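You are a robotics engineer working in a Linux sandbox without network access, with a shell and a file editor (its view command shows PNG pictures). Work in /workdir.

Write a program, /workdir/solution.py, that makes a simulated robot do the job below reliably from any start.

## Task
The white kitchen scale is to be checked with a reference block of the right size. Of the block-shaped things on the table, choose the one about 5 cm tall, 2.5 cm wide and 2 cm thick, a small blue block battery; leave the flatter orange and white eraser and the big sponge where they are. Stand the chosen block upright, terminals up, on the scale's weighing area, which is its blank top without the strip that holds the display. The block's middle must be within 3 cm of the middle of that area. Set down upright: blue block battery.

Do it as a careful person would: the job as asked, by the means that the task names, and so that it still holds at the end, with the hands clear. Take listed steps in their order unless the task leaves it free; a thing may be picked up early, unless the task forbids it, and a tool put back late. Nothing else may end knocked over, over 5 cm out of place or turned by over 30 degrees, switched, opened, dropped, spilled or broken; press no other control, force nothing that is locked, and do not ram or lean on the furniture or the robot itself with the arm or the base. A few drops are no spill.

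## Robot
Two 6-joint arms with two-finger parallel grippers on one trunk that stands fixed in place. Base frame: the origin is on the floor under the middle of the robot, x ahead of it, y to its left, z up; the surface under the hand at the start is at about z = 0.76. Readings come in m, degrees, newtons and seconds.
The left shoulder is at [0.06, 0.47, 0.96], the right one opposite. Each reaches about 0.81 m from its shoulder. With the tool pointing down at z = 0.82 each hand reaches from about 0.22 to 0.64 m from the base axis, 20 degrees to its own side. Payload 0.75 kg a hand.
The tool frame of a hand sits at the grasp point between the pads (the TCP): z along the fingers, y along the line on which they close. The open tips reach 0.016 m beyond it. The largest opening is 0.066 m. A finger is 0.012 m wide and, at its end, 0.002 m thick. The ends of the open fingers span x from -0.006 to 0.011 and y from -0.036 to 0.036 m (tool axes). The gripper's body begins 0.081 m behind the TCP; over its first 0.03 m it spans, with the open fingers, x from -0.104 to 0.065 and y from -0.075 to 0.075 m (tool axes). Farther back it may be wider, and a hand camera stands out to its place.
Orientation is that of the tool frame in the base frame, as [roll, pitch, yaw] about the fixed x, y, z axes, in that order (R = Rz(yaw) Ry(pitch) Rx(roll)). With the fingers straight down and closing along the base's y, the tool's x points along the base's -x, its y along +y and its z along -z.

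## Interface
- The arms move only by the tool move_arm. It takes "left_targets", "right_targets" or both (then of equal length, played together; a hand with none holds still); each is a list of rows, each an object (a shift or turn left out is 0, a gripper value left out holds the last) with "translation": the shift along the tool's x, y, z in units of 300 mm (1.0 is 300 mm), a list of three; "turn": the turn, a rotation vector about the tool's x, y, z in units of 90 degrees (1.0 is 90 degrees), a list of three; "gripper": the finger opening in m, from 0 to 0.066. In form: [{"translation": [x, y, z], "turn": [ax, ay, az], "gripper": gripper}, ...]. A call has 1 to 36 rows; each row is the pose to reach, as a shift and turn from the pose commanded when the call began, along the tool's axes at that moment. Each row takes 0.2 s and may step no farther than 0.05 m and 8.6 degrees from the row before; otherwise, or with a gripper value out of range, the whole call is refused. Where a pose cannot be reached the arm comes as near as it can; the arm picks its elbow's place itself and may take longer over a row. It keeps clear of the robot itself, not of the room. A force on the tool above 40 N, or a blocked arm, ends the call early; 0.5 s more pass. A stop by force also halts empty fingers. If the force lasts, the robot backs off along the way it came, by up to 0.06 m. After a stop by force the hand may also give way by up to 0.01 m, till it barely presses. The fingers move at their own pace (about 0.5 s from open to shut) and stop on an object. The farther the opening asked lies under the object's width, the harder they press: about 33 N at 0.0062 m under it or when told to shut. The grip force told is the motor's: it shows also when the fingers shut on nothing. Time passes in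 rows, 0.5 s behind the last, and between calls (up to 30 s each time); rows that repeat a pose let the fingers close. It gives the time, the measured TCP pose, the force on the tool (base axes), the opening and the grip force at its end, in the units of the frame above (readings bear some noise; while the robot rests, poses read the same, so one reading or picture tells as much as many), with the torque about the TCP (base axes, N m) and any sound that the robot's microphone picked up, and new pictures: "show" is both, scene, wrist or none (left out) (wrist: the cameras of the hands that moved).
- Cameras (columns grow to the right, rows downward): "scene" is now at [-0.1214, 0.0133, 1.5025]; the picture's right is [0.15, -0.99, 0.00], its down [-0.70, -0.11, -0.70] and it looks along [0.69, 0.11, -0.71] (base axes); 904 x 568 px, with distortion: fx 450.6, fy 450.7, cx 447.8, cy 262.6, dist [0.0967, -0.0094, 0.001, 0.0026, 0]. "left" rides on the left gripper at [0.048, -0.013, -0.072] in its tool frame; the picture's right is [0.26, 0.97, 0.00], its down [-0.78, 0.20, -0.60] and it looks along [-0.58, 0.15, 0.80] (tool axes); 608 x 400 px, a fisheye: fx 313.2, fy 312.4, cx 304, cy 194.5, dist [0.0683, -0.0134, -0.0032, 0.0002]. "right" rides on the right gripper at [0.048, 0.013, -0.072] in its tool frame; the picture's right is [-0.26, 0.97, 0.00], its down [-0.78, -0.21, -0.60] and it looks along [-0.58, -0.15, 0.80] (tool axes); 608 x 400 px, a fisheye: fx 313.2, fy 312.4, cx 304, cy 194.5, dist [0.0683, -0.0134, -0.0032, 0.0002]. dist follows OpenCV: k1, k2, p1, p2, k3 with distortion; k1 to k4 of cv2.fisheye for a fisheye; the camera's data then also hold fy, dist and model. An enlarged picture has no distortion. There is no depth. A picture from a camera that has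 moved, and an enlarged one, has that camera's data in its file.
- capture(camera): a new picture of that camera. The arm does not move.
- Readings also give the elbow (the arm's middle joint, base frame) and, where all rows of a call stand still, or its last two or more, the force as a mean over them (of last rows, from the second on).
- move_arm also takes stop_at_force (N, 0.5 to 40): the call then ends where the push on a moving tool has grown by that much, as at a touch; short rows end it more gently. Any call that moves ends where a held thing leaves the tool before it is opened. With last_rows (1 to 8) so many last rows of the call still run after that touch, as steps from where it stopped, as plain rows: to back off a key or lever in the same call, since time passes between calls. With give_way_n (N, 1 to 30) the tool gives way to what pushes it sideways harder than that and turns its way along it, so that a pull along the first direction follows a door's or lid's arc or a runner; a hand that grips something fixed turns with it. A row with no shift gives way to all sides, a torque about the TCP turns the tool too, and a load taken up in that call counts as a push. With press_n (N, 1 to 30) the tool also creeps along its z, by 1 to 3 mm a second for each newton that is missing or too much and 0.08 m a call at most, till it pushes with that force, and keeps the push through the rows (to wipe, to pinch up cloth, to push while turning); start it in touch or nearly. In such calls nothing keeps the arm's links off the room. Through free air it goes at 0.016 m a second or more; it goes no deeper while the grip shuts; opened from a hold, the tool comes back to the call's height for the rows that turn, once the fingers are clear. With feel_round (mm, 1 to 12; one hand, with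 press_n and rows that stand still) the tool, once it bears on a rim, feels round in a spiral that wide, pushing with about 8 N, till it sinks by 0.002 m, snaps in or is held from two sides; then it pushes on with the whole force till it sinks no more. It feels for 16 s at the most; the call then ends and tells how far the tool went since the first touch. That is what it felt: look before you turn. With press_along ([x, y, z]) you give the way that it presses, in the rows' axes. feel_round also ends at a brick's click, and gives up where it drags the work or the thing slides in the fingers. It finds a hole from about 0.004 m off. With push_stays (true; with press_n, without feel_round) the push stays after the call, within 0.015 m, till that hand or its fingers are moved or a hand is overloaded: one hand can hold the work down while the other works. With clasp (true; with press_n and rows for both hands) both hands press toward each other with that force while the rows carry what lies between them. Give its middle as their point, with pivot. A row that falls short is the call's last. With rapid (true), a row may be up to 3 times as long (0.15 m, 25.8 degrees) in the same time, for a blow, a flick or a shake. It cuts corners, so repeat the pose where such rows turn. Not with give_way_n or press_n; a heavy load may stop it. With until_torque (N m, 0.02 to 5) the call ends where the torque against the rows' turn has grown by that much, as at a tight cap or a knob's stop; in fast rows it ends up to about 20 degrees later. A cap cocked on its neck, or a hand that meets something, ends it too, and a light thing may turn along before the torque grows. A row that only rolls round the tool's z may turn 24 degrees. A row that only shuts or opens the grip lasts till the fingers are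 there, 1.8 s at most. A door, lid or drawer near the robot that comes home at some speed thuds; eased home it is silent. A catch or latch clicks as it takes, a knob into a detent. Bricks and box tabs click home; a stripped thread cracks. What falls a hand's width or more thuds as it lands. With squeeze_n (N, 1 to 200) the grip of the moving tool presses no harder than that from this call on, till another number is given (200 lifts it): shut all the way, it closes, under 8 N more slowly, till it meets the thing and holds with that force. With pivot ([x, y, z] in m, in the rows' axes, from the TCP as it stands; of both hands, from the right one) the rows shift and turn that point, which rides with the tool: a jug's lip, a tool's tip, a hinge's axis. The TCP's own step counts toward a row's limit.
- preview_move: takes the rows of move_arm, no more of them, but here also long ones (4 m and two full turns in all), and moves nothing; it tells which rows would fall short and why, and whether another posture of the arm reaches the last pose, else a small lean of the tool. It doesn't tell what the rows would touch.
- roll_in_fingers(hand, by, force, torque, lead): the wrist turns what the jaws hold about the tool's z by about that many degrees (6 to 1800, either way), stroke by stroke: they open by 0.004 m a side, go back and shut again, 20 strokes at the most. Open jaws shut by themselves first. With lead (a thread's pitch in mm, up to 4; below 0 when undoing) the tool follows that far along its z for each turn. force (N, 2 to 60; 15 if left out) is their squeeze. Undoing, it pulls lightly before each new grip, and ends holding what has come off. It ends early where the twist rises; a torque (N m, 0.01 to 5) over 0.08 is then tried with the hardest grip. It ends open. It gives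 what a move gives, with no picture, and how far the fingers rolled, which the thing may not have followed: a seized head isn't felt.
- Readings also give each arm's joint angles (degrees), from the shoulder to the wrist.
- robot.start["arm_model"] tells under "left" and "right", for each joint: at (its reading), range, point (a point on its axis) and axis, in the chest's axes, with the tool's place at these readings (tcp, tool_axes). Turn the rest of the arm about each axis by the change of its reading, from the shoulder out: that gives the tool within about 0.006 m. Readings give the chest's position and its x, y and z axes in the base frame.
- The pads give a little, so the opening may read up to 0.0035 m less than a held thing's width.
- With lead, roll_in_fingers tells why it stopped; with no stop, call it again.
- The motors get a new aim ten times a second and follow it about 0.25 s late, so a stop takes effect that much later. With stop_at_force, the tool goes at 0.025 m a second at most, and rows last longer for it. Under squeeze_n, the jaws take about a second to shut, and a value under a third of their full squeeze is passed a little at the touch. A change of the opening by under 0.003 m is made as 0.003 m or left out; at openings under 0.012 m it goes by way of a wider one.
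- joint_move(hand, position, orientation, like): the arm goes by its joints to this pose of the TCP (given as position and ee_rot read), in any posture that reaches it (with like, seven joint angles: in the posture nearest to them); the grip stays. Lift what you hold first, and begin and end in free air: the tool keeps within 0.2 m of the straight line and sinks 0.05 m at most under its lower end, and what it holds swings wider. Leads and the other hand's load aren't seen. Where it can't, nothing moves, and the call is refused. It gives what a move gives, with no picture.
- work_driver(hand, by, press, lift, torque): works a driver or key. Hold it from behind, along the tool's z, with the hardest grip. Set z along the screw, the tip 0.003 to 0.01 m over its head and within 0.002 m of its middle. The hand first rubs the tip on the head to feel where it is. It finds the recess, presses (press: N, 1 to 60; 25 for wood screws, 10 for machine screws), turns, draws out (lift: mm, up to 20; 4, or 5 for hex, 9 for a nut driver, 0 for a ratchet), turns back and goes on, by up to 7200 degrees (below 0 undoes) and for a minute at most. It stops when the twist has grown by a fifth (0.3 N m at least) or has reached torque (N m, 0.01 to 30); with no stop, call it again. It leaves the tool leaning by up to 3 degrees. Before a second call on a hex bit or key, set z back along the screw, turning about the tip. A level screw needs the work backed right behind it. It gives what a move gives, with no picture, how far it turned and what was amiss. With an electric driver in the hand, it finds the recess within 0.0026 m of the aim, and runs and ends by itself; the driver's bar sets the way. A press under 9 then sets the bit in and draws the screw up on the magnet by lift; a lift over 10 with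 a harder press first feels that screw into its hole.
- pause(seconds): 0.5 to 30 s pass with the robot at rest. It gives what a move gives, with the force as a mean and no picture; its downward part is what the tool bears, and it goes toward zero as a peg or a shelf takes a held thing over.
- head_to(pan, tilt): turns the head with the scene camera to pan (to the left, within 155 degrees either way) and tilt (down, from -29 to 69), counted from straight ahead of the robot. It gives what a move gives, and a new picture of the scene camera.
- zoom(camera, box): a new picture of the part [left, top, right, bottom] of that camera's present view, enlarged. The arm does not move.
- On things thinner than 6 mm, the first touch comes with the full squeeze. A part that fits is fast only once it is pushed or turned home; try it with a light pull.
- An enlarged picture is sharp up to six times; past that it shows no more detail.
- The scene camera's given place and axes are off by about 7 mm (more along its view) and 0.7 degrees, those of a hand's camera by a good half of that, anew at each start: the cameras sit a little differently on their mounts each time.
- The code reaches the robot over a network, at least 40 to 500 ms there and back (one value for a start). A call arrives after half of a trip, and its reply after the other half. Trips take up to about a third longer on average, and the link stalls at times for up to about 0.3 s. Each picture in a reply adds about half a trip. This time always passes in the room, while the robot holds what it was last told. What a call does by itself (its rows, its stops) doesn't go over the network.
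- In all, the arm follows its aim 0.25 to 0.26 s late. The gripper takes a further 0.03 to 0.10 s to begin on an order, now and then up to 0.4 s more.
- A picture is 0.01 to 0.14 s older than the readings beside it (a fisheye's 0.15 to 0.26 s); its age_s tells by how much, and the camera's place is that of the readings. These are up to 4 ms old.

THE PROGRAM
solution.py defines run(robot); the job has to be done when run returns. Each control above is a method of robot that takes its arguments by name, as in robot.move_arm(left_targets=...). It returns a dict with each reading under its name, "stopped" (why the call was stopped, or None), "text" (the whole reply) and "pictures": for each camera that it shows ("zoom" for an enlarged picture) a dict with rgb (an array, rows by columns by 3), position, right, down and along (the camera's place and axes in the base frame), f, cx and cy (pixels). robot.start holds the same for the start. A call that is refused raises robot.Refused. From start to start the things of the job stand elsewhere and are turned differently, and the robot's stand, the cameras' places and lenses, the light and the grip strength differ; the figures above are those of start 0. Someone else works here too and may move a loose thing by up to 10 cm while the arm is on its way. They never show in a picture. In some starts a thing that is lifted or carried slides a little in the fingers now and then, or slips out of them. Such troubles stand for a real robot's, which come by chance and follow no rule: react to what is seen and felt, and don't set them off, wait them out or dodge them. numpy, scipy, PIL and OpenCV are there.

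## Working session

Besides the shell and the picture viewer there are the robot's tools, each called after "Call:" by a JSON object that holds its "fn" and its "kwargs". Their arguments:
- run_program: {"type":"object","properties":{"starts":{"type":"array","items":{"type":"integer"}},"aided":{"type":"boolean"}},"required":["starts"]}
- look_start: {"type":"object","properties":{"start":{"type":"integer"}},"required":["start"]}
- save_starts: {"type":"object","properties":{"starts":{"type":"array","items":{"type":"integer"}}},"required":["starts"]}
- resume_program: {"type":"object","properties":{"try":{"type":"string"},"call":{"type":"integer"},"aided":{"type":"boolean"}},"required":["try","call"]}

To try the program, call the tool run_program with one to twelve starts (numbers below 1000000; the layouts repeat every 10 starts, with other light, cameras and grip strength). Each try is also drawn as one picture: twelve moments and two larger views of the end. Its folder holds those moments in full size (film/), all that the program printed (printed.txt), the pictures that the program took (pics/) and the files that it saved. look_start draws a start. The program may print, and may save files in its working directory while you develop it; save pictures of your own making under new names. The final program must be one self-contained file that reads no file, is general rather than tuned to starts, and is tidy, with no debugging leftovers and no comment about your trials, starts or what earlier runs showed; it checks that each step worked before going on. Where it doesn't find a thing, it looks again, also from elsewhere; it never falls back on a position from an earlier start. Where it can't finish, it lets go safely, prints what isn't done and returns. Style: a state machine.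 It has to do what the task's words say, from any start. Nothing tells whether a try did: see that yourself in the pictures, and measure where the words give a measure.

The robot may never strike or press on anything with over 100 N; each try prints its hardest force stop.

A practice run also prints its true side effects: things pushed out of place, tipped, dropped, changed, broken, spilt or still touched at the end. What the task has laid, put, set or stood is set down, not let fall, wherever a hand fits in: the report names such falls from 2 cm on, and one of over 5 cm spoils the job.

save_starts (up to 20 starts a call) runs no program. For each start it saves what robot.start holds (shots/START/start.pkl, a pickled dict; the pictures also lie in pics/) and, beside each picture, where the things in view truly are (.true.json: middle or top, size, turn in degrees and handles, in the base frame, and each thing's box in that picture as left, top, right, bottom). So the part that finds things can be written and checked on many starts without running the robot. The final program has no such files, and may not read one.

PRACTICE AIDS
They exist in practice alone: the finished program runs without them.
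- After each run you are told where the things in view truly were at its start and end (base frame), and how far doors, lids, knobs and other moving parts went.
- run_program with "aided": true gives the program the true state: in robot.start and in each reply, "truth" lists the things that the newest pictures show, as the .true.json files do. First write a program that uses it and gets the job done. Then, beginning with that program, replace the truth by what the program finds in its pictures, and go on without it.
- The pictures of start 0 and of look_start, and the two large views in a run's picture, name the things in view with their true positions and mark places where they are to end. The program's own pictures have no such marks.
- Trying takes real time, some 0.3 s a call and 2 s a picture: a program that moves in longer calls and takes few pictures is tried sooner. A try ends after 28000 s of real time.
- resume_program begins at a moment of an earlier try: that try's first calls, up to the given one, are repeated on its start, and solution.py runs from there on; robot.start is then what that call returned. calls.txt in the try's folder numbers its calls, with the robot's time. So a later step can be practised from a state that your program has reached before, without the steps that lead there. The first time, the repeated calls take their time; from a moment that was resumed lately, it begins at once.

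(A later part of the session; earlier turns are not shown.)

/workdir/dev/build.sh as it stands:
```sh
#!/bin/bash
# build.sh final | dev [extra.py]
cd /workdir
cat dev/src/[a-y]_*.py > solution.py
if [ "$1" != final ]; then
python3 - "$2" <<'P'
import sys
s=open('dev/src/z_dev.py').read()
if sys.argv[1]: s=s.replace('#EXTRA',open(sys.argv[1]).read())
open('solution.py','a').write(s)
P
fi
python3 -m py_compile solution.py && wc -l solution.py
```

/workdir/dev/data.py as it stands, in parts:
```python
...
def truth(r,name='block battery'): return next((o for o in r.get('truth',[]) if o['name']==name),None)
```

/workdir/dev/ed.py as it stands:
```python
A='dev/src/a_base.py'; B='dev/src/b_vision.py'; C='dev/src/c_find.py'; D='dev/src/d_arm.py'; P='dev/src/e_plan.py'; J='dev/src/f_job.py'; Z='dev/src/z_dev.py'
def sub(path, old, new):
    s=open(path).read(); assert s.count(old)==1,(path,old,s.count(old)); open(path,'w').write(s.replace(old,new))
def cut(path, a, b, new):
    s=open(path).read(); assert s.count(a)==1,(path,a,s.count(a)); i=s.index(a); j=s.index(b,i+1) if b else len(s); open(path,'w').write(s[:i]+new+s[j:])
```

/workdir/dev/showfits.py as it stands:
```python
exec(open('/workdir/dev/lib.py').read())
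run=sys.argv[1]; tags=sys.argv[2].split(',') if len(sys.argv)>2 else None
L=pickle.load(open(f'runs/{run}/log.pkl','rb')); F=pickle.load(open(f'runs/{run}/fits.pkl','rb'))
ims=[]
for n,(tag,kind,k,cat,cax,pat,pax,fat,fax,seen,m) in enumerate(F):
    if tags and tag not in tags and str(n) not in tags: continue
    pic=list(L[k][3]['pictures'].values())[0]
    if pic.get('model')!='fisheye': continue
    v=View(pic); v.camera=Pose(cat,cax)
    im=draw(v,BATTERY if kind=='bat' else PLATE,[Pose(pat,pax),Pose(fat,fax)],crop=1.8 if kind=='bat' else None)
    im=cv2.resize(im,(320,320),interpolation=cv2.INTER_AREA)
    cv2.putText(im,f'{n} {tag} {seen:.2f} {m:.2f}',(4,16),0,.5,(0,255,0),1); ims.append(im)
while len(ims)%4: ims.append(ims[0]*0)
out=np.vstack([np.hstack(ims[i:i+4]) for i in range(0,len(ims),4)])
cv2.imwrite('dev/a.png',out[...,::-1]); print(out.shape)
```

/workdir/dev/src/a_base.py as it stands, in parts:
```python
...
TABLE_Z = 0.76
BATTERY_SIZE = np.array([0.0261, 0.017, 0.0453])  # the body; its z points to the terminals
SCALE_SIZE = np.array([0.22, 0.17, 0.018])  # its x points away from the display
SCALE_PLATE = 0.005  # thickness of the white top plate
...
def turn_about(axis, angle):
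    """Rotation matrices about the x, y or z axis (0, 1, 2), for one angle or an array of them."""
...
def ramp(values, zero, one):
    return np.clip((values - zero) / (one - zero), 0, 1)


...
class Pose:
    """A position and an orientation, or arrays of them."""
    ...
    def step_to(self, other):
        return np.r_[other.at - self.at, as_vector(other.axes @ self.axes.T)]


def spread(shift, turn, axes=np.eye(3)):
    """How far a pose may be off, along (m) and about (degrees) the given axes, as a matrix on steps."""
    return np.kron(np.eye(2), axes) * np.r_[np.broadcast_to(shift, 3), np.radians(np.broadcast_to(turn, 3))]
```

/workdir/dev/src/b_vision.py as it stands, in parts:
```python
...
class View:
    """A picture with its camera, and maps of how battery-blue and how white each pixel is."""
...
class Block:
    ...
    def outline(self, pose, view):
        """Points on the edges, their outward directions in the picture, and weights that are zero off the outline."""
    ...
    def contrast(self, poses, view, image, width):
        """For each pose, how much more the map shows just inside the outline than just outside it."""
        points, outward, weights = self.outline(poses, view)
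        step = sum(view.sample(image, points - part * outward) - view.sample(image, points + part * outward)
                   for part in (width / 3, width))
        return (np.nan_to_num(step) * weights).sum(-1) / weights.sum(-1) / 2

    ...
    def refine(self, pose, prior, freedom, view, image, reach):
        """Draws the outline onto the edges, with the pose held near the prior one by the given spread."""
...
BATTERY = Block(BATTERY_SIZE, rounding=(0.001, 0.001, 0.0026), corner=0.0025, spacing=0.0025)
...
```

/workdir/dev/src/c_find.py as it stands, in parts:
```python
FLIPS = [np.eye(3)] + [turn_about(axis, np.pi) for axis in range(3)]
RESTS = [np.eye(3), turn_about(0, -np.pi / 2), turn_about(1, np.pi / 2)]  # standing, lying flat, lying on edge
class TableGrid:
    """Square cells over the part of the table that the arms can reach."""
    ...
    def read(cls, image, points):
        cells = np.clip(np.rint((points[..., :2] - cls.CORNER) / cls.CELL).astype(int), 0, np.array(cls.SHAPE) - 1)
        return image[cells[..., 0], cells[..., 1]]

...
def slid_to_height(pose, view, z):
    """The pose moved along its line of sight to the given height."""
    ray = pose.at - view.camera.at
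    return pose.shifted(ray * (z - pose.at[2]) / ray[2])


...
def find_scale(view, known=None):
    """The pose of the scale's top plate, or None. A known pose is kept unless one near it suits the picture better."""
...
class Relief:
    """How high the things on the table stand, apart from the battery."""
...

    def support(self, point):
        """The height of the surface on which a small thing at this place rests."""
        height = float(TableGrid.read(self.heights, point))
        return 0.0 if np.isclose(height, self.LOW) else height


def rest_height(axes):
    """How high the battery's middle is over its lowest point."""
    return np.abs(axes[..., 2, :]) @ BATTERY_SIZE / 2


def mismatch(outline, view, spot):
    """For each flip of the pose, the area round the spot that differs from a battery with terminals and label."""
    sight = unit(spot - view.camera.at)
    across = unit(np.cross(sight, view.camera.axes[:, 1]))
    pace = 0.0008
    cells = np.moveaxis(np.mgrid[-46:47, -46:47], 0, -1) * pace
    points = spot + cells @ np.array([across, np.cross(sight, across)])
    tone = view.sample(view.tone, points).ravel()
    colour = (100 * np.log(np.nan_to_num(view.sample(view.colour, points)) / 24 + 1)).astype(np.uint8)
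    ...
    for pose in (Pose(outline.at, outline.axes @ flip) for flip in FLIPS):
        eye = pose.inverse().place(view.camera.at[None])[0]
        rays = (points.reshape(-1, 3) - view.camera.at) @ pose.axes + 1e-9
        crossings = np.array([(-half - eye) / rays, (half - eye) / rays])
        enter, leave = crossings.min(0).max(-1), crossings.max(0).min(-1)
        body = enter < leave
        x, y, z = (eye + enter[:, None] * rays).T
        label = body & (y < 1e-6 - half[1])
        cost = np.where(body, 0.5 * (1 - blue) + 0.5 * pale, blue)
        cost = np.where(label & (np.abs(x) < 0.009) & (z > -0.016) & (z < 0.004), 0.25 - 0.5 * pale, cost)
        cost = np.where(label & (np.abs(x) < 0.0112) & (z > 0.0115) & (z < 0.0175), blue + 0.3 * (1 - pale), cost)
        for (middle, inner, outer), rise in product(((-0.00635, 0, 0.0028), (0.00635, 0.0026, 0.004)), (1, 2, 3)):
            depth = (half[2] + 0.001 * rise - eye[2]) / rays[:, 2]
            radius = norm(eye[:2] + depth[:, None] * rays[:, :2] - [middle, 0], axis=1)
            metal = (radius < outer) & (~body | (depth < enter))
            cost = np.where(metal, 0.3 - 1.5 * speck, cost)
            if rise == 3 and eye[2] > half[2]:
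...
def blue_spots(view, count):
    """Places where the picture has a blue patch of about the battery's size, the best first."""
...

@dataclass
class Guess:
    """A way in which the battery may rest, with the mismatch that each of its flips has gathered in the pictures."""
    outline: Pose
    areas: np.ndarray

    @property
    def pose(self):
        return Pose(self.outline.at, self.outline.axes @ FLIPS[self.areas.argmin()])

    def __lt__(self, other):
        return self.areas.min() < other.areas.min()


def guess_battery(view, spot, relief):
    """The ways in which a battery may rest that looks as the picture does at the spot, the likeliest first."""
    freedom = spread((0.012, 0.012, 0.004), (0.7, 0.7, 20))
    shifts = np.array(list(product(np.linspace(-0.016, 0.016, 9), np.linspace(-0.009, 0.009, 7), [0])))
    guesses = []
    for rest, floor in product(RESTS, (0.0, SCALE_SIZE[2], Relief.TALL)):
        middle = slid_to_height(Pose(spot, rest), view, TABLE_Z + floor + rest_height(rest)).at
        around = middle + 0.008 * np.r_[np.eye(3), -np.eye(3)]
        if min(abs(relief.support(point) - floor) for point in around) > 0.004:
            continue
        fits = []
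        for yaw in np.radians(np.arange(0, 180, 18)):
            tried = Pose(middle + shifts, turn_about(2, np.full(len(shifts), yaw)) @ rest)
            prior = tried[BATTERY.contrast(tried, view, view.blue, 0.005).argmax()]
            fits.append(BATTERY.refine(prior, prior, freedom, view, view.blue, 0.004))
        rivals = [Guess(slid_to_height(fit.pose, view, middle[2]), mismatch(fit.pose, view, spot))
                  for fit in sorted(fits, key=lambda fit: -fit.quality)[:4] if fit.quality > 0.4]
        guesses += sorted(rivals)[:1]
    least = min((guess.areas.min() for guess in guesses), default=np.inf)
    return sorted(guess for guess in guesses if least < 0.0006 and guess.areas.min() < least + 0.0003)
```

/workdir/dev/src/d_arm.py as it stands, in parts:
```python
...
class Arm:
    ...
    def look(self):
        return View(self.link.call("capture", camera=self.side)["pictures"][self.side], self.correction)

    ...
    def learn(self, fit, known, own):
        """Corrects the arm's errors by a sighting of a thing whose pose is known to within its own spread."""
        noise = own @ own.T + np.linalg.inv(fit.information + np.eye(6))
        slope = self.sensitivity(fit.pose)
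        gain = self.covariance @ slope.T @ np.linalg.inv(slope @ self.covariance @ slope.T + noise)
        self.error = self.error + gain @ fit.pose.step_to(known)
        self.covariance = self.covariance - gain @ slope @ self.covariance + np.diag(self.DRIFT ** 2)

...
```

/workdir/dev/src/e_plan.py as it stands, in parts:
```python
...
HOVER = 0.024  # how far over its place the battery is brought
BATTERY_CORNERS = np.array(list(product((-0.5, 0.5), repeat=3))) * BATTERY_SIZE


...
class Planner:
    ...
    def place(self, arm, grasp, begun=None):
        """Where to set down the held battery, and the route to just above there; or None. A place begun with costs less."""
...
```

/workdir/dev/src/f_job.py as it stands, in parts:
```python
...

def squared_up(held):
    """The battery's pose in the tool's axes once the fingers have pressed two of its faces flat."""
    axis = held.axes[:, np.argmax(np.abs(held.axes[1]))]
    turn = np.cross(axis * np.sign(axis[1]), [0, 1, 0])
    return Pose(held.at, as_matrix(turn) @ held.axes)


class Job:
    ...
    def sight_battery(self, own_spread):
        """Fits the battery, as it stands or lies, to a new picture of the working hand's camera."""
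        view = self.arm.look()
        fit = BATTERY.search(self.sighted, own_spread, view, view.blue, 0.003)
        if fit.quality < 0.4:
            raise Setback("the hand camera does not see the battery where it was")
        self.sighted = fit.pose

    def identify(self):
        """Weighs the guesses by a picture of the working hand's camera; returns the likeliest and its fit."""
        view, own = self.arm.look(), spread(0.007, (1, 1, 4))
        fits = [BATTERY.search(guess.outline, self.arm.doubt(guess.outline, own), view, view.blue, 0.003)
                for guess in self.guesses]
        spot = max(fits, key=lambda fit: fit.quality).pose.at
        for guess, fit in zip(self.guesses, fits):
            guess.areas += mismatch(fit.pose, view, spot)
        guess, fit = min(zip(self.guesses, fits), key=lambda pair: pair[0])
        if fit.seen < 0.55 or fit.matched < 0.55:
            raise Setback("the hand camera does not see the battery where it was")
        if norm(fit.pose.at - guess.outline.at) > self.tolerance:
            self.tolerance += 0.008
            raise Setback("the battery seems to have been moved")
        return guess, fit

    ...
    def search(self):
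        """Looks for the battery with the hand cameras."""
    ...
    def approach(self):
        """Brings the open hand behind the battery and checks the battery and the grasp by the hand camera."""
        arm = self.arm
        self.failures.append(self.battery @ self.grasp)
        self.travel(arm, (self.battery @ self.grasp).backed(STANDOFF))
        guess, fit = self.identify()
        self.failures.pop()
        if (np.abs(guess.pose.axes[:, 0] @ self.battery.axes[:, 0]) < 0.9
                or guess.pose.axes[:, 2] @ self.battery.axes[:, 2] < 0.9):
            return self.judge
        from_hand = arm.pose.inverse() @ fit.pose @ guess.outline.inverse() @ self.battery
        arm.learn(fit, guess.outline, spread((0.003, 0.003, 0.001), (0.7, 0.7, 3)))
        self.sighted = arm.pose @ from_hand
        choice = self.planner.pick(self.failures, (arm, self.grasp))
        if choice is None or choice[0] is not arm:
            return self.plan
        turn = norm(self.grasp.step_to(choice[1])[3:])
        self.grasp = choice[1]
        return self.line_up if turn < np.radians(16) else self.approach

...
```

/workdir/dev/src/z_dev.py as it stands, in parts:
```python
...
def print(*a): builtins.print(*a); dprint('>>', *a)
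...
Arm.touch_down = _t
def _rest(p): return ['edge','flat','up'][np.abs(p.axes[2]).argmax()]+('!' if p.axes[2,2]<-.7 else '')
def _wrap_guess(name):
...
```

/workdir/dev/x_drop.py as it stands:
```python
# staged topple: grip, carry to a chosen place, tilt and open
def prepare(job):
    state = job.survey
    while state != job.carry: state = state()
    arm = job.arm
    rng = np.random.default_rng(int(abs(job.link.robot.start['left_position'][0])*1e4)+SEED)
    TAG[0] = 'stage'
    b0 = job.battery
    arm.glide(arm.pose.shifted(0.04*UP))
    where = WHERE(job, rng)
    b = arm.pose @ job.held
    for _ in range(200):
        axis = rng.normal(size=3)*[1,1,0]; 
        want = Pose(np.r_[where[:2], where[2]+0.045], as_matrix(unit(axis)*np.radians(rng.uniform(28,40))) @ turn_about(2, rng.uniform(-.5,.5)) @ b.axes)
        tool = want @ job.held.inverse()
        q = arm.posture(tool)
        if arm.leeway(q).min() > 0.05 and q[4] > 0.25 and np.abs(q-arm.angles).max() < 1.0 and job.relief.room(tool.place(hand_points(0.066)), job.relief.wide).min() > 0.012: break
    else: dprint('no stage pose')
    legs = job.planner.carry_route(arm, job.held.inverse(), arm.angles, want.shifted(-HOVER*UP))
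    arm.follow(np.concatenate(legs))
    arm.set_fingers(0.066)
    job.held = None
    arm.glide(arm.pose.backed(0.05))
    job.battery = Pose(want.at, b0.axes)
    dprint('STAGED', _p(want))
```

View /workdir/dev/a.png

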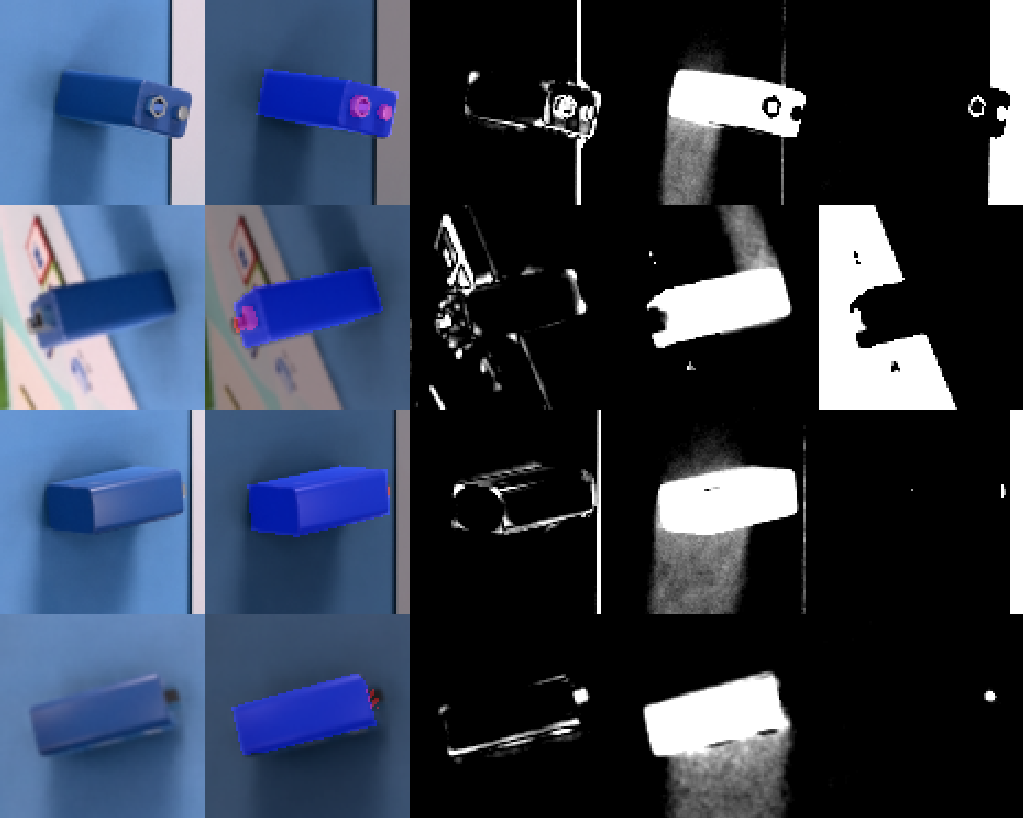

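```bash
cd /workdir && cat > /tmp/e6.py <<'EOF'
exec(open('dev/ed.py').read())
sub(C,"cost = np.where(body, 0.5 * (1 - blue) + 0.5 * pale, blue)","cost = np.where(body, 0.5 * (1 - blue) + 0.5 * pale, ramp(tone, 0.06, 0.14))")
cut(C,'    def support(self','def rest_height','''    def support(self, points):
        """The height of the surface on which a thing over these points rests; low patches may be mere marks."""
        heights = TableGrid.read(self.heights, points)
        return float(np.max(heights * ~np.isclose(heights, self.LOW)))

    def uphill(self, point):
        """The heading in which a step rises near the point, or None."""
        headings = np.linspace(0, 2 * np.pi, 48, endpoint=False)
        heights = TableGrid.read(self.heights, point + 0.035 * turn_about(2, headings)[..., 0])
        return np.arctan2(heights @ np.sin(headings), heights @ np.cos(headings)) if np.ptp(heights) > 0.008 else None


''')
cut(C,'@dataclass\nclass Guess',None,'''@dataclass
class Guess:
    """A way in which the battery may rest, with the mismatch that each of its flips has gathered in the pictures."""
    outline: Pose
    areas: np.ndarray
    tilt_doubt: float

    @property
    def pose(self):
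        return Pose(self.outline.at, self.outline.axes @ FLIPS[self.areas.argmin()])

    def __lt__(self, other):
        return self.areas.min() < other.areas.min()


def fits_near(view, spot, orientations, floor, tilt_doubt):
    """The best few fits of the battery near the spot, begun from these orientations over a surface of this height."""
    shifts = np.array(list(product(np.linspace(-0.016, 0.016, 9), np.linspace(-0.009, 0.009, 7), [0])))
    freedom = spread((0.012, 0.012, 0.004), (tilt_doubt, tilt_doubt, 20))
    fits = []
    for axes in orientations:
        middle = settled(Pose(spot, axes), view, floor)
        tried = Pose(middle.at + shifts, np.repeat([axes], len(shifts), axis=0))
        prior = tried[BATTERY.contrast(tried, view, view.blue, 0.005).argmax()]
        fits.append(BATTERY.refine(prior, prior, freedom, view, view.blue, 0.004))
    return sorted((fit for fit in fits if fit.quality > 0.4), key=lambda fit: -fit.quality)[:4]


def guess_battery(view, spot, relief):
    """The ways in which a battery may rest that looks as the picture does at the spot, the likeliest first."""
    angles = np.radians(np.arange(0, 180, 18))
    around = spot + 0.03 * np.r_[np.eye(3), -np.eye(3)]
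    floors = [0.0] + [floor for floor in (SCALE_SIZE[2], Relief.TALL) if relief.support(around) > floor - 0.004]
    guesses = []
    for rest, floor in product(RESTS, floors):
        rivals = []
        for fit in fits_near(view, spot, turn_about(2, angles) @ rest, floor, 0.7):
            pose = slid_to_height(fit.pose, view, TABLE_Z + floor + rest_height(rest))
            if abs(relief.support(pose.place(0.3 * BATTERY_CORNERS)) - floor) < 0.004:
                rivals.append(Guess(pose, mismatch(fit.pose, view, spot), 0.7))
        guesses += sorted(rivals)[:1]
    uphill = relief.uphill(spot)
    for rest in [] if uphill is None else (RESTS[0], RESTS[1], turn_about(2, np.pi / 2)):
        fits = fits_near(view, spot, turn_about(2, uphill) @ turn_about(1, angles + 0.15) @ rest, 0.0, 10)
        guesses += sorted(Guess(settled(fit.pose, view, 0.0), mismatch(fit.pose, view, spot) + 0.00008, 8)
                          for fit in fits if np.abs(fit.pose.axes[2]).max() < 0.985)[:2]
    least = min((guess.areas.min() for guess in guesses), default=np.inf)
    return sorted(guess for guess in guesses if least < 0.0005 and guess.areas.min() < least + 0.00025)[:5]
''')
sub(C,'''def mismatch(outline''','''def settled(pose, view, floor):
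    """The battery's pose moved along its line of sight until it touches a surface of this height."""
    return slid_to_height(pose, view, TABLE_Z + floor + rest_height(pose.axes))


def mismatch(outline''')
sub(P,"BATTERY_CORNERS = np.array(list(product((-0.5, 0.5), repeat=3))) * BATTERY_SIZE\n","")
sub(A,"SCALE_SIZE = np","BATTERY_CORNERS = np.array(list(product((-0.5, 0.5), repeat=3))) * BATTERY_SIZE\nSCALE_SIZE = np")
cut(J,'''        view, own = self.arm.look()''','''        guess, fit = min(zip''','''        view = self.arm.look()
        doubts = [self.arm.doubt(guess.outline, guess.spread(0.007)) for guess in self.guesses]
        fits = [BATTERY.search(guess.outline, doubt, view, view.blue, 0.003) for guess, doubt in zip(self.guesses, doubts)]
        spot = max(fits, key=lambda fit: fit.quality).pose.at
        for guess, doubt, fit in zip(self.guesses, doubts, fits):
            surprise = norm(np.linalg.solve(doubt, guess.outline.step_to(fit.pose))) ** 2
            guess.areas += mismatch(fit.pose, view, spot) + 0.00001 * surprise
''')
sub(C,'''    def __lt__''','''    def spread(self, shift):
        return spread(shift, (self.tilt_doubt, self.tilt_doubt, self.tilt_doubt + 2.5))

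    def __lt__''')
sub(J,"arm.learn(fit, guess.outline, spread((0.003, 0.003, 0.001), (0.7, 0.7, 3)))","arm.learn(fit, guess.outline, guess.spread((0.003, 0.003, 0.001)))")
cut(J,'''        if (np.abs(guess.pose.axes[:, 0]''','''        from_hand =''','''        if not alike(guess.pose, self.battery):
            return self.judge
''')
sub(J,'''def squared_up''','''def alike(one, other):
    """Whether two poses of the battery are the same but for the side that its label is on."""
    x, _, z = np.diag(one.axes.T @ other.axes)
    return min(abs(x), z) > 0.98 and norm(one.at - other.at) < 0.004


def squared_up''')
sub(Z,"def _rest(p): return ['edge','flat','up'][np.abs(p.axes[2]).argmax()]+('!' if p.axes[2,2]<-.7 else '')","def _rest(p): return ['edge','flat','up'][np.abs(p.axes[2]).argmax()]+('!' if p.axes[2,2]<-.7 else '')+f'{p.at[2]*1e3:.0f}'+(f'~{np.degrees(np.arccos(p.axes[2,2])):.0f}' if np.abs(p.axes[2]).max()<.99 else '')")
EOF
python3 /tmp/e6.py; cat > dev/t17.py <<'EOF'
exec(open('/workdir/dev/lib.py').read())
# scene guesses on logged close-ups, against the truth
def rest(p): return ['edge','flat','up'][np.abs(p.axes[2]).argmax()]+('!' if p.axes[2,2]<-.7 else '')+f'{p.at[2]*1e3:.0f}'+(f'~{np.degrees(np.arccos(p.axes[2,2])):.0f}' if np.abs(p.axes[2]).max()<.99 else '')
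for d in sum([sorted(glob.glob(f'runs/{a}')) for a in sys.argv[1:]],[]):
    L=pickle.load(open(d+'/log.pkl','rb')); seen=[]
    for k,(m,t,kw,r) in enumerate(L):
        if m!='zoom' or t!='survey': continue
        p=r['pictures']['zoom']
        if p['f']<1500: vb=p; continue
        b=truth(r,'block battery')
        if not b or any(norm(np.array(b['centre'])-c)<.006 for c in seen) or len(seen)>3: continue
        seen.append(b['centre']); v=View(vb); rel=Relief(v,find_scale(v)); spot=blue_spots(v,3)[0]; t0=time.time()
        G=guess_battery(View(p),spot,rel)
        print(d[5:],k,f"T{b['centre'][2]} t{b['tilt']} {time.time()-t0:.1f}s:",' | '.join(f'{rest(g.pose)} {g.areas.min()*1e6:.0f}' for g in G),flush=True)
EOF
(python3 dev/t17.py '013_start*' '014_start[02]' > /tmp/o1 & python3 dev/t17.py '014_start[3467]' '012_start*' > /tmp/o2; wait); cat /tmp/o1 /tmp/o2
```

```text
013_start0 5 T0.784 t0 1.1s: up783 -7
013_start0 26 T0.769 t90 0.8s: flat768 -9
013_start0 65 T0.802 t0 2.1s: up801 15 | flat786 192
013_start0 100 T0.802 t0 1.6s: up801 13 | flat786 169
013_start1 5 T0.784 t0 1.2s: up783 -52
013_start1 28 T0.773 t90 1.6s: edge773 21 | flat768 101
013_start1 59 T0.773 t90 1.0s: edge773 -56
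013_start1 95 T0.802 t0 1.8s: up801 -29 | flat786 185
013_start5 5 T0.784 t0 0.9s: up783 -18
013_start5 26 T0.784 t0 2.7s: up783 -15
013_start5 64 T0.802 t0 2.1s: up801 46 | flat786 286
013_start6 5 T0.784 t0 0.9s: up783 -48
013_start6 26 T0.787 t90 1.4s: edge791 61 | flat786 103
013_start6 37 T0.787 t90 2.0s: edge791 92 | flat786 114
013_start6 105 T0.787 t90 2.0s: edge791 89 | flat786 111
014_start0 5 T0.784 t0 1.4s: up783 -7
014_start0 26 T0.769 t90 1.4s: flat768 -14
014_start0 67 T0.802 t0 1.5s: up801 18
014_start2 5 T0.784 t0 1.8s: up783 4 | edge773 137 | flat768 231
014_start2 26 T0.773 t90 1.1s: edge773 71 | up!783 101
014_start2 34 T0.773 t90 0.9s: edge773 43 | up!783 111 | flat768 269
014_start2 67 T0.773 t90 1.2s: edge773 138
014_start3 5 T0.784 t0 1.3s: up783 -52 | flat768 154
014_start3 26 T0.769 t90 1.0s: flat768 41
014_start3 249 T0.769 t90 1.0s: flat768 32 | up!783 248
014_start4 5 T0.784 t0 1.6s: up783 -16 | flat768 217
014_start4 26 T0.784 t0 1.0s: up783 -18
014_start4 56 T0.802 t0 1.9s: up801 60
014_start6 5 T0.784 t0 1.2s: up783 -50
014_start6 26 T0.787 t90 1.8s: edge791 97 | flat786 123
014_start6 62 T0.802 t0 1.5s: up801 25
014_start7 5 T0.784 t0 1.4s: up783 1
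014_start7 26 T0.787 t90 2.6s: flat786 27 | edge791 68 | flat773~87 74 | edge776~87 120 | edge781~108 122
014_start7 83 T0.787 t90 1.8s: flat786 84
014_start7 119 T0.802 t0 1.7s: up801 -9
012_start11 5 T0.784 t0 1.0s: up783 -46
012_start11 39 T0.802 t0 1.9s: up801 37 | edge791 212
012_start2 5 T0.784 t0 1.2s: up783 2 | edge773 138 | flat768 234
012_start2 40 T0.802 t0 2.6s: up801 50 | flat786 201
012_start3 5 T0.784 t0 1.3s: up783 -49 | flat768 156
012_start3 40 T0.802 t0 1.7s: up801 70 | flat786 233
012_start4 5 T0.784 t0 1.3s: up783 -18 | flat768 219
012_start4 53 T0.802 t0 1.6s: up801 20 | edge791 163
012_start7 5 T0.784 t0 1.2s: up783 -5
012_start7 41 T0.802 t0 1.9s: up801 5 | flat786 211
012_start9 5 T0.784 t0 1.1s: up783 -55 | flat768 123
012_start9 52 T0.784 t0 1.2s: up783 -58 | flat768 173
012_start9 91 T0.802 t0 1.8s: up801 -34 | flat786 177
```

```bash
cd /workdir && cat > dev/t22.py <<'EOF'
exec(open('/workdir/dev/lib.py').read().replace('',''))
src=open('dev/src/c_find.py').read().replace('least < 0.0005','least < 0.005'); exec(src)
for d in sum([sorted(glob.glob(f'runs/{a}')) for a in sys.argv[1:]],[]):
    L=pickle.load(open(d+'/log.pkl','rb'))
    out=[]
    for m,key in (('zoom','zoom'),('head_to','scene')):
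        r=next(r for c,t,kw,r in L if c==m); v=View(r['pictures'][key]); sc=find_scale(v)
        if sc is None: out.append('noscale'); continue
        rel=Relief(v,sc)
        for spot in blue_spots(v,5):
            G=guess_battery(v,spot,rel); out.append(f"{np.round(spot[:2]*1e3).astype(int).tolist()}:{G[0].areas.min()*1e6:.0f}" if G else '-')
        out.append('||')
    print(d[5:],' '.join(out),flush=True)
EOF
(python3 dev/t22.py '012_start*' > /tmp/o1 & python3 dev/t22.py '013_start*' > /tmp/o2; wait); cat /tmp/o1 /tmp/o2
cat > dev/x1.py <<'EOF'
SEED=2
def WHERE(job, rng):
    p = job.scale.at + job.scale.axes @ [rng.uniform(-0.02, 0.07), 0.085 + rng.uniform(-0.004, 0.016), 0]
    return np.r_[p[:2], TABLE_Z + 0.012]
EOF
cat dev/x1.py dev/x_drop.py > dev/x.py; dev/build.sh dev dev/x.py
```

```text
012_start11 [422, 158]:-28 - || [420, 158]:47 - ||
012_start2 [496, 116]:18 [554, -230]:266 - - - || [496, 116]:99 [554, -230]:326 [298, -118]:435 - [298, -162]:419 ||
012_start3 [374, 128]:-28 - - - || [372, 128]:43 - ||
012_start4 [352, 126]:24 - - - - || [348, 126]:178 - - - - ||
012_start7 [510, 210]:50 [560, -190]:323 [644, -468]:709 - - || [508, 210]:133 - ||
012_start9 [504, 176]:4 [558, -254]:336 - || [506, 178]:119 - ||
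013_start0 [378, 108]:29 - - - - || [374, 108]:88 - ||
013_start1 [438, 166]:-35 - - || [436, 166]:91 - ||
013_start5 [432, 174]:10 - - || [432, 174]:101 - ||
013_start6 [454, 96]:-30 [556, -232]:259 - - [574, -384]:390 || [452, 96]:60 [556, -232]:313 - - ||
1394 solution.py
```

Call:
{"fn": "run_program", "kwargs": {"starts": [8,2,3,10,14,15], "aided": true}}

```text
start 8: the program ran to its end; ended at 100 s after 74 calls; force stops 0; side effects: none; picture: runs/015_start8/film.png
truly, at the start (base frame, m): block battery middle [0.494, 0.203, 0.784], turned 155.0 degrees; kitchen scale pan top [0.438, -0.05, 0.778], turned -90.0 degrees; kitchen scale tare button middle [0.334, -0.105, 0.779], slid to -0.0 (shut 0.0, open 0.002); kitchen scale middle [0.42, -0.05, 0.769], turned -90.0 degrees; pencil eraser middle [0.37, 0.23, 0.766], turned -90.0 degrees; sponge middle [0.43, 0.35, 0.776]; teddy card middle [0.588, 0.261, 0.762], turned -92.0 degrees; battery card middle [0.589, 0.292, 0.762], turned -91.0 degrees; tomato card middle [0.622, 0.258, 0.762], turned -105.0 degrees; banana peel card middle [0.595, -0.025, 0.762], turned -59.0 degrees; light bulb card middle [0.59, -0.165, 0.762], turned -57.0 degrees
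truly, at the end (base frame, m): block battery middle [0.439, -0.05, 0.802], turned 150.0 degrees; kitchen scale pan top [0.438, -0.05, 0.778], turned -90.0 degrees; sponge middle [0.43, 0.35, 0.776]; pencil eraser middle [0.37, 0.23, 0.766], turned -90.0 degrees; kitchen scale tare button middle [0.334, -0.105, 0.779], slid to -0.0 (shut 0.0, open 0.002); battery card middle [0.589, 0.292, 0.762], turned -91.0 degrees; apple core card middle [0.6, -0.3, 0.762], turned -82.0 degrees; teddy card middle [0.588, 0.261, 0.762], turned -92.0 degrees; tomato card middle [0.622, 0.258, 0.762], turned -105.0 degrees; fish bone card middle [0.671, -0.426, 0.763], turned -83.0 degrees; plaster card middle [0.671, -0.475, 0.763], turned -89.0 degrees
truly, parts that move: kitchen scale tare button slides from 0 (shut) to 2 (open) mm: -0 at the start, -0 to -0 on the way, -0 at the end
Done: the battery stands on the scale, 1 mm from the middle of the weighing area.

start 2: the program ran to its end; ended at 123 s after 80 calls; force stops 0; side effects: block battery tipped; picture: runs/015_start2/film.png
truly, at the start (base frame, m): block battery middle [0.507, 0.115, 0.784], turned -164.0 degrees; kitchen scale pan top [0.438, -0.15, 0.778], turned -90.0 degrees; kitchen scale tare button middle [0.334, -0.205, 0.779], slid to -0.0 (shut 0.0, open 0.002); kitchen scale middle [0.42, -0.15, 0.769], turned -90.0 degrees; pencil eraser middle [0.37, 0.13, 0.766], turned -90.0 degrees; banana peel card middle [0.595, -0.125, 0.762], turned -59.0 degrees; sponge middle [0.43, 0.25, 0.776]; light bulb card middle [0.59, -0.265, 0.762], turned -57.0 degrees; cracked cup card middle [0.625, -0.195, 0.762], turned -89.0 degrees; bottle card middle [0.635, -0.335, 0.762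], turned -119.0 degrees; teddy card middle [0.588, 0.161, 0.762], turned -92.0 degrees; toothbrush card middle [0.685, -0.255, 0.762], turned -99.0 degrees
truly, at the end (base frame, m): block battery middle [0.44, -0.149, 0.802], turned 130.0 degrees; kitchen scale pan top [0.438, -0.15, 0.778], turned -90.0 degrees; sponge middle [0.43, 0.25, 0.776]; kitchen scale tare button middle [0.334, -0.205, 0.779], slid to -0.0 (shut 0.0, open 0.002); kitchen scale middle [0.42, -0.15, 0.769], turned -90.0 degrees; apple core card middle [0.6, -0.4, 0.762], turned -82.0 degrees; pencil eraser middle [0.37, 0.13, 0.766], turned -90.0 degrees; light bulb card middle [0.59, -0.265, 0.762], turned -57.0 degrees; bottle card middle [0.635, -0.335, 0.762], turned -119.0 degrees; battery card middle [0.589, 0.192, 0.762], turned -91.0 degrees
truly, parts that move: kitchen scale tare button slides from 0 (shut) to 2 (open) mm: -0 at the start, -0 to -0 on the way, -0 at the end
Not done: the battery has not been stood on the scale's weighing area; no way was found to get the battery onto the scale

start 3: the program ran to its end; ended at 100 s after 80 calls; force stops 0; side effects: none; picture: runs/015_start3/film.png
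truly, at the start (base frame, m): block battery middle [0.37, 0.125, 0.784], turned 49.0 degrees; kitchen scale pan top [0.438, -0.05, 0.778], turned -90.0 degrees; kitchen scale tare button middle [0.334, -0.105, 0.779], slid to -0.0 (shut 0.0, open 0.002); kitchen scale middle [0.42, -0.05, 0.769], turned -90.0 degrees; pencil eraser middle [0.37, 0.23, 0.766], turned -90.0 degrees; sponge middle [0.43, 0.35, 0.776]; banana peel card middle [0.595, -0.025, 0.762], turned -59.0 degrees; light bulb card middle [0.59, -0.165, 0.762], turned -57.0 degrees; cracked cup card middle [0.625, -0.095, 0.762], turned -89.0 degrees; teddy card middle [0.588, 0.261, 0.762], turned -92.0 degrees; battery card middle [0.589, 0.292, 0.762], turned -91.0 degrees; bottle card middle [0.635, -0.235, 0.762], turned -119.0 degrees; apple core card middle [0.6, -0.3, 0.762], turned -82.0 degrees; tomato card middle [0.622, 0.258, 0.762], turned -105.0 degrees; toothbrush card middle [0.685, -0.155, 0.762], turned -99.0 degrees
truly, at the end (base frame, m): block battery middle [0.439, -0.046, 0.802], turned 0.0 degrees; kitchen scale pan top [0.438, -0.05, 0.778], turned -90.0 degrees; sponge middle [0.43, 0.35, 0.776]; pencil eraser middle [0.37, 0.23, 0.766], turned -90.0 degrees; kitchen scale tare button middle [0.334, -0.105, 0.779], slid to -0.0 (shut 0.0, open 0.002); battery card middle [0.589, 0.292, 0.762], turned -91.0 degrees; apple core card middle [0.6, -0.3, 0.762], turned -82.0 degrees; teddy card middle [0.588, 0.261, 0.762], turned -92.0 degrees; tomato card middle [0.622, 0.258, 0.762], turned -105.0 degrees; fish bone card middle [0.671, -0.427, 0.763], turned -83.0 degrees; plaster card middle [0.671, -0.476, 0.763], turned -89.0 degrees
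truly, parts that move: kitchen scale tare button slides from 0 (shut) to 2 (open) mm: -0 at the start, -0 to -0 on the way, -0 at the end
Done: the battery stands on the scale, 3 mm from the middle of the weighing area.

start 10: the program ran to its end; ended at 98 s after 77 calls; force stops 0; side effects: none; picture: runs/015_start10/film.png
truly, at the start (base frame, m): block battery middle [0.379, 0.098, 0.784], turned -36.0 degrees; kitchen scale pan top [0.438, -0.05, 0.778], turned -90.0 degrees; kitchen scale tare button middle [0.334, -0.105, 0.779], slid to -0.0 (shut 0.0, open 0.002); kitchen scale middle [0.42, -0.05, 0.769], turned -90.0 degrees; pencil eraser middle [0.37, 0.23, 0.766], turned -90.0 degrees; light bulb card middle [0.59, -0.165, 0.762], turned -57.0 degrees; sponge middle [0.43, 0.35, 0.776]; banana peel card middle [0.595, -0.025, 0.762], turned -59.0 degrees; cracked cup card middle [0.625, -0.095, 0.762], turned -89.0 degrees; bottle card middle [0.635, -0.235, 0.762], turned -119.0 degrees; apple core card middle [0.6, -0.3, 0.762], turned -82.0 degrees; teddy card middle [0.588, 0.261, 0.762], turned -92.0 degrees; battery card middle [0.589, 0.292, 0.762], turned -91.0 degrees; toothbrush card middle [0.685, -0.155, 0.762], turned -99.0 degrees; tomato card middle [0.622, 0.258, 0.762], turned -105.0 degrees
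truly, at the end (base frame, m): block battery middle [0.442, -0.047, 0.802], turned 59.0 degrees; kitchen scale pan top [0.438, -0.05, 0.778], turned -90.0 degrees; sponge middle [0.43, 0.35, 0.776]; pencil eraser middle [0.37, 0.23, 0.766], turned -90.0 degrees; battery card middle [0.589, 0.292, 0.762], turned -91.0 degrees; kitchen scale tare button middle [0.334, -0.105, 0.779], slid to -0.0 (shut 0.0, open 0.002); apple core card middle [0.6, -0.3, 0.762], turned -82.0 degrees; teddy card middle [0.588, 0.261, 0.762], turned -92.0 degrees; tomato card middle [0.622, 0.258, 0.762], turned -105.0 degrees; fish bone card middle [0.671, -0.427, 0.763], turned -83.0 degrees; plaster card middle [0.671, -0.476, 0.763], turned -89.0 degrees
truly, parts that move: kitchen scale tare button slides from 0 (shut) to 2 (open) mm: -0 at the start, -0 to -0 on the way, -0 at the end
Done: the battery stands on the scale, 4 mm from the middle of the weighing area.

start 14: the program crashed; ended at 19 s after 12 calls; force stops 0; side effects: none; picture: runs/015_start14/film.png
truly, at the start (base frame, m): block battery middle [0.365, 0.121, 0.784], turned -11.0 degrees; kitchen scale pan top [0.488, -0.05, 0.778], turned -90.0 degrees; kitchen scale tare button middle [0.384, -0.105, 0.779], slid to -0.0 (shut 0.0, open 0.002); kitchen scale middle [0.47, -0.05, 0.769], turned -90.0 degrees; pencil eraser middle [0.42, 0.23, 0.766], turned -90.0 degrees; sponge middle [0.48, 0.35, 0.776]; light bulb card middle [0.64, -0.165, 0.762], turned -57.0 degrees; banana peel card middle [0.645, -0.025, 0.762], turned -59.0 degrees; cracked cup card middle [0.675, -0.095, 0.762], turned -89.0 degrees; bottle card middle [0.685, -0.235, 0.762], turned -119.0 degrees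; apple core card middle [0.65, -0.3, 0.762], turned -82.0 degrees; teddy card middle [0.638, 0.261, 0.762], turned -92.0 degrees
truly, at the end (base frame, m): block battery middle [0.365, 0.121, 0.784], turned -11.0 degrees; kitchen scale pan top [0.488, -0.05, 0.778], turned -90.0 degrees; pencil eraser middle [0.42, 0.23, 0.766], turned -90.0 degrees; kitchen scale middle [0.47, -0.05, 0.769], turned -90.0 degrees; kitchen scale tare button middle [0.384, -0.105, 0.779], slid to -0.0 (shut 0.0, open 0.002); sponge middle [0.48, 0.35, 0.776]; banana peel card middle [0.645, -0.025, 0.762], turned -59.0 degrees; teddy card middle [0.638, 0.261, 0.762], turned -92.0 degrees; battery card middle [0.639, 0.292, 0.762], turned -91.0 degrees; tomato card middle [0.672, 0.258, 0.762], turned -105.0 degrees; cracked cup card middle [0.675, -0.095, 0.762], turned -89.0 degrees; light bulb card middle [0.64, -0.165, 0.762], turned -57.0 degrees; cigarette end card middle [0.775, 0.23, 0.762], turned -121.0 degrees
truly, parts that move: kitchen scale tare button slides from 0 (shut) to 2 (open) mm: -0 at the start, -0 to -0 on the way, -0 at the end
Traceback (most recent call last):
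  File "solution.py", line 1388, in run
    prepare(job)
    ~~~~~~~^^^^^
  File "solution.py", line 1361, in prepare
    while state != job.carry: state = state()
                                      ~~~~~^^
  File "solution.py", line 1310, in state
    try: return fn(self)
                ~~^^^^^^
  File "solution.py", line 1164, in approach
    guess, fit = self.identify()
                 ~~~~~~~~~~~~~^^
  File "solution.py", line 1349, in f
    try: return fn(self, *a)
                ~~^^^^^^^^^^
  File "solution.py", line 1037, in identify
    raise Setback("the hand camera does not see the battery where it was")
<run_path>.Setback: the hand camera does not see the battery where it was

start 15: the program ran to its end; ended at 142 s after 77 calls; force stops 0; side effects: none; picture: runs/015_start15/film.png
truly, at the start (base frame, m): block battery middle [0.421, 0.17, 0.784], turned -112.0 degrees; kitchen scale pan top [0.438, -0.15, 0.778], turned -90.0 degrees; kitchen scale tare button middle [0.334, -0.205, 0.779], slid to -0.0 (shut 0.0, open 0.002); pencil eraser middle [0.37, 0.13, 0.766], turned -90.0 degrees; kitchen scale middle [0.42, -0.15, 0.769], turned -90.0 degrees; sponge middle [0.43, 0.25, 0.776]; teddy card middle [0.588, 0.161, 0.762], turned -92.0 degrees; battery card middle [0.589, 0.192, 0.762], turned -91.0 degrees; banana peel card middle [0.595, -0.125, 0.762], turned -59.0 degrees; tomato card middle [0.622, 0.158, 0.762], turned -105.0 degrees; light bulb card middle [0.59, -0.265, 0.762], turned -57.0 degrees; cracked cup card middle [0.625, -0.195, 0.762], turned -89.0 degrees
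truly, at the end (base frame, m): block battery middle [0.439, -0.143, 0.802], turned -140.0 degrees; kitchen scale pan top [0.438, -0.15, 0.778], turned -90.0 degrees; sponge middle [0.43, 0.25, 0.776]; kitchen scale tare button middle [0.334, -0.205, 0.779], slid to -0.0 (shut 0.0, open 0.002); kitchen scale middle [0.42, -0.15, 0.769], turned -90.0 degrees; apple core card middle [0.6, -0.4, 0.762], turned -82.0 degrees; pencil eraser middle [0.37, 0.13, 0.766], turned -90.0 degrees; light bulb card middle [0.59, -0.265, 0.762], turned -57.0 degrees; bottle card middle [0.635, -0.335, 0.762], turned -119.0 degrees; battery card middle [0.589, 0.192, 0.762], turned -91.0 degrees
truly, parts that move: kitchen scale tare button slides from 0 (shut) to 2 (open) mm: -0 at the start, -0 to -0 on the way, -0 at the end
Done: the battery stands on the scale, 6 mm from the middle of the weighing area.
```

```bash
cd /workdir && V=g python3 dev/sum.py 015 2 15 8| cut -c1-170; tail -12 runs/015_start14/out.txt | head -3 | cut -c1-100; grep -E "fit|guess|tilt|judge|scale" runs/015_start14/out.txt | cut -c1-190; python3 dev/showfits.py 015_start14
```

```text
== 015_start2
   guesses up783 [7, 115, 118, 31] | edge773 [140, 164, 173, 141] | flat768 [373, 238, 332, 254]
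  judge 4.8 [503, 116, 783] x-166 z[-0.0, 0.0, 1.0] T[0.507, 0.115, 0.784] y-164.0 t0
   guesses up783 [58, 243, 233, 93] | edge773 [393, 450, 473, 390] | flat768 [918, 671, 839, 718]
  grip left [-51, 60, 69, 56, 49, -111] tilt 45 cam-low w 17 at [0. 0. 3.] 0.0163 [0.508, 0.114, 0.784] y-164.0 t0
   STAGED [448, -56, 817] x-174 z[-0.0, 0.64, 0.77]
   guesses edge773 [455, 494, 411, 453] | flat781~58 [526, 636, 476, 671] | flat780~60 [522, 634, 480, 671] | flat768 [679, 508, 671, 483] | edge779~106 
  judge 50.6 [455, -39, 773] x3 z[-0.52, -0.85, 0.0] T[0.459, -0.04, 0.773] y107.0 t90
   guesses edge773 [804, 830, 742, 795] | flat781~58 [828, 1173, 773, 1205] | flat780~60 [824, 1169, 778, 1210] | flat768 [1316, 902, 1274, 874] | edge77
  grip right [44, 53, 76, 19, 24, 142] tilt 30 mount-low w 17 at [8.7 0.  8. ] 0.0163 [0.463, -0.04, 0.773] y69.0 t90
   [60, 64, 59, -53, 89, 121] touch want 809 got 819 10 steps Fz [15, 13, 18, 19, 12] T[0.44, -0.149, 0.802] y131.0 t178
   guesses up!801 [306, 152, 258, 270] | flat786 [464, 340, 463, 283]
  judge 120.8 [441, -147, 801] x130 z[0.0, -0.0, -1.0] T[0.44, -0.149, 0.802] y130.0 t180
   >> Not done: the battery has not been stood on the scale's weighing area; no way was found to get the battery onto the scale
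   surv judg plan cali plan appr line grip surv judg plan cali plan appr line grip carr carr set_ with surv judg plan with give
== 015_start8
   guesses up783 [129, 98, 221, -31] | flat768 [345, 154, 293, 170]
  judge 4.8 [502, 216, 783] x155 z[-0.0, -0.0, 1.0] T[0.494, 0.203, 0.784] y155.0 t0
   guesses up783 [116, 222, 347, -81] | flat768 [922, 600, 810, 614]
  grip left [-33, 49, 81, 4, 35, -12] tilt 15 cam-low w 17 at [0. 0. 3.] 0.0166 [0.495, 0.204, 0.784] y157.0 t1
   STAGED [489, 49, 817] x173 z[-0.06, 0.51, 0.86]
   guesses up783 [81, 133, 163, 0] | edge773 [192, 192, 166, 225] | edge778~98 [205, 296, 229, 263] | edge778~98 [208, 295, 229, 265]
  judge 46.1 [485, 59, 783] x167 z[-0.0, -0.0, 1.0] T[0.478, 0.047, 0.784] y168.0 t0
   guesses up783 [148, 339, 373, 37] | edge773 [462, 434, 408, 500] | edge778~98 [394, 566, 450, 484] | edge778~98 [399, 567, 454, 489]
  grip left [-50, 59, 58, 19, 45, -50] tilt 23 cam-low w 17 at [ 3.8  0.  19.2] 0.0166 [0.479, 0.046, 0.784] y169.0 t1
   [-57, 65, 37, 11, 57, -32] touch want 820 got 820 10 steps Fz [3, 4, 6, 9, 3] T[0.439, -0.05, 0.802] y150.0 t1
   guesses up801 [59, 233, 192, 152] | edge791 [228, 245, 214, 260] | flat786 [408, 306, 458, 261]
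   >> Done: the battery stands on the scale, 1 mm from the middle of the weighing area.
  judge 98.0 [446, -39, 801] x150 z[-0.01, -0.0, 1.0] T[0.439, -0.05, 0.802] y150.0 t0
   surv judg plan cali plan appr line grip surv judg plan appr line grip carr carr set_ with surv judg
== 015_start15
  judge 5.5 [417, 169, 783] x-112 z[-0.0, -0.0, 1.0] T[0.421, 0.17, 0.784] y-112.0 t0
  grip left [-55, 64, 59, 40, 86, -132] tilt 45 cam-low w 17 at [ 3.5  0.  13.5] 0.0166 [0.418, 0.171, 0.784] y-113.0 t0
   STAGED [472, -50, 817] x-142 z[-0.3, 0.58, 0.76]
   guesses flat768 [89, 289, 252, 247] | edge773 [233, 427, 275, 354] | flat774~104 [375, 257, 357, 336]
  judge 63.1 [513, -29, 768] x13 z[-0.22, 0.98, 0.0] T[0.517, -0.028, 0.769] y12.0 t90
   guesses flat768 [186, 714, 632, 597] | edge773 [871, 1050, 902, 975] | flat774~104 [833, 680, 794, 782]
  grip left [-40, 72, 47, -47, 34, -104] tilt 45 mount-low w 26 at [ 0.  -9.9 12.9] 0.0256 [0.518, -0.029, 0.769] y12.0 t90
   [-62, 74, 33, 18, 34, -19] touch want 812 got 823 9 steps Fz [10, 10, 10, 11, 6] T[0.439, -0.144, 0.802] y-140.0 t1
   >> Done: the battery stands on the scale, 6 mm from the middle of the weighing area.
  judge 137.9 [436, -142, 801] x-139 z[-0.01, 0.0, 1.0] T[0.439, -0.143, 0.802] y-140.0 t0
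   surv judg plan cali plan appr line grip surv judg plan appr line grip carr carr set_ with surv judg
  File "solution.py", line 1164, in approach
    guess, fit = self.identify()
                 ~~~~~~~~~~~~~^^
     guesses up783 [82, 167, 178, -7] | flat768 [363, 244, 376, 242]
[judge] t=4.6 cpu=0.0 left q=[-11, -5, 103, 0, 84, 0] gap=0.066 bat=[372, 129, 783] x-11 z[-0.0, -0.0, 1.0] T[0.365, 0.121, 0.784] y-11.0 t0
   scale [476, -40, 776] x-0 z[0.0, 0.0, 1.0] [0.47, -0.05, 0.769]
   tilt 30 cam-low w 26 at [0. 0. 3.] err [0. 0. 0. 0. 0. 0.] [0. 0. 0.]
     fit plate d=[-2.1 -6.3  6.6] [ 1.1  0.1 -2.3] seen 1.00 m 0.76 -> [474, -47, 782] x-2 z[0.0, -0.02, 1.0] 
   tilt 30 cam-low w 26 at [0. 0. 3.] err [ 0.3  0.6  0.1 -0.6 -0.2 -1.7] [ 4.4  4.6 -0.2]
     fit bat d=[-6.7  0.1 -6.5] [-0.1  0.1  0.2] seen 1.00 m 0.39 -> [365, 130, 776] x169 z[-0.0, -0.0, 1.0] T[0.365, 0.121, 0.784] y-11.0 t0
     fit bat d=[-14.5  11.6   6.8] [-0.4 -0.1  0.6] seen 1.00 m 0.28 -> [365, 143, 775] x106 z[-0.96, -0.28, 0.0] T[0.365, 0.121, 0.784] y-11.0 t0
     guesses up783 [1273, 1439, 1457, 1003] | flat768 [1825, 1567, 1794, 1580]
   tilt 30 cam-low w 26 at [0. 0. 3.] err [ 0.3  0.6  0.1 -0.6 -0.2 -1.7] [ 4.4  4.6 -0.2]
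    guess, fit = self.identify()
(320, 1280, 3)
```

```bash
cd /workdir && cp dev/a.png /tmp/f14.png && python3 dev/t18.py 015_start14:10 015_start2:32 && python3 - <<'EOF'
import cv2,numpy as np
a=cv2.imread('/tmp/f14.png')[:,:960]; b=cv2.imread('/workdir/dev/a.png')
a=np.pad(a,((0,0),(0,b.shape[1]-a.shape[1]),(0,0)))
cv2.imwrite('/workdir/dev/b.png',np.vstack([a,b]))
EOF
```

```text
(no output)
```

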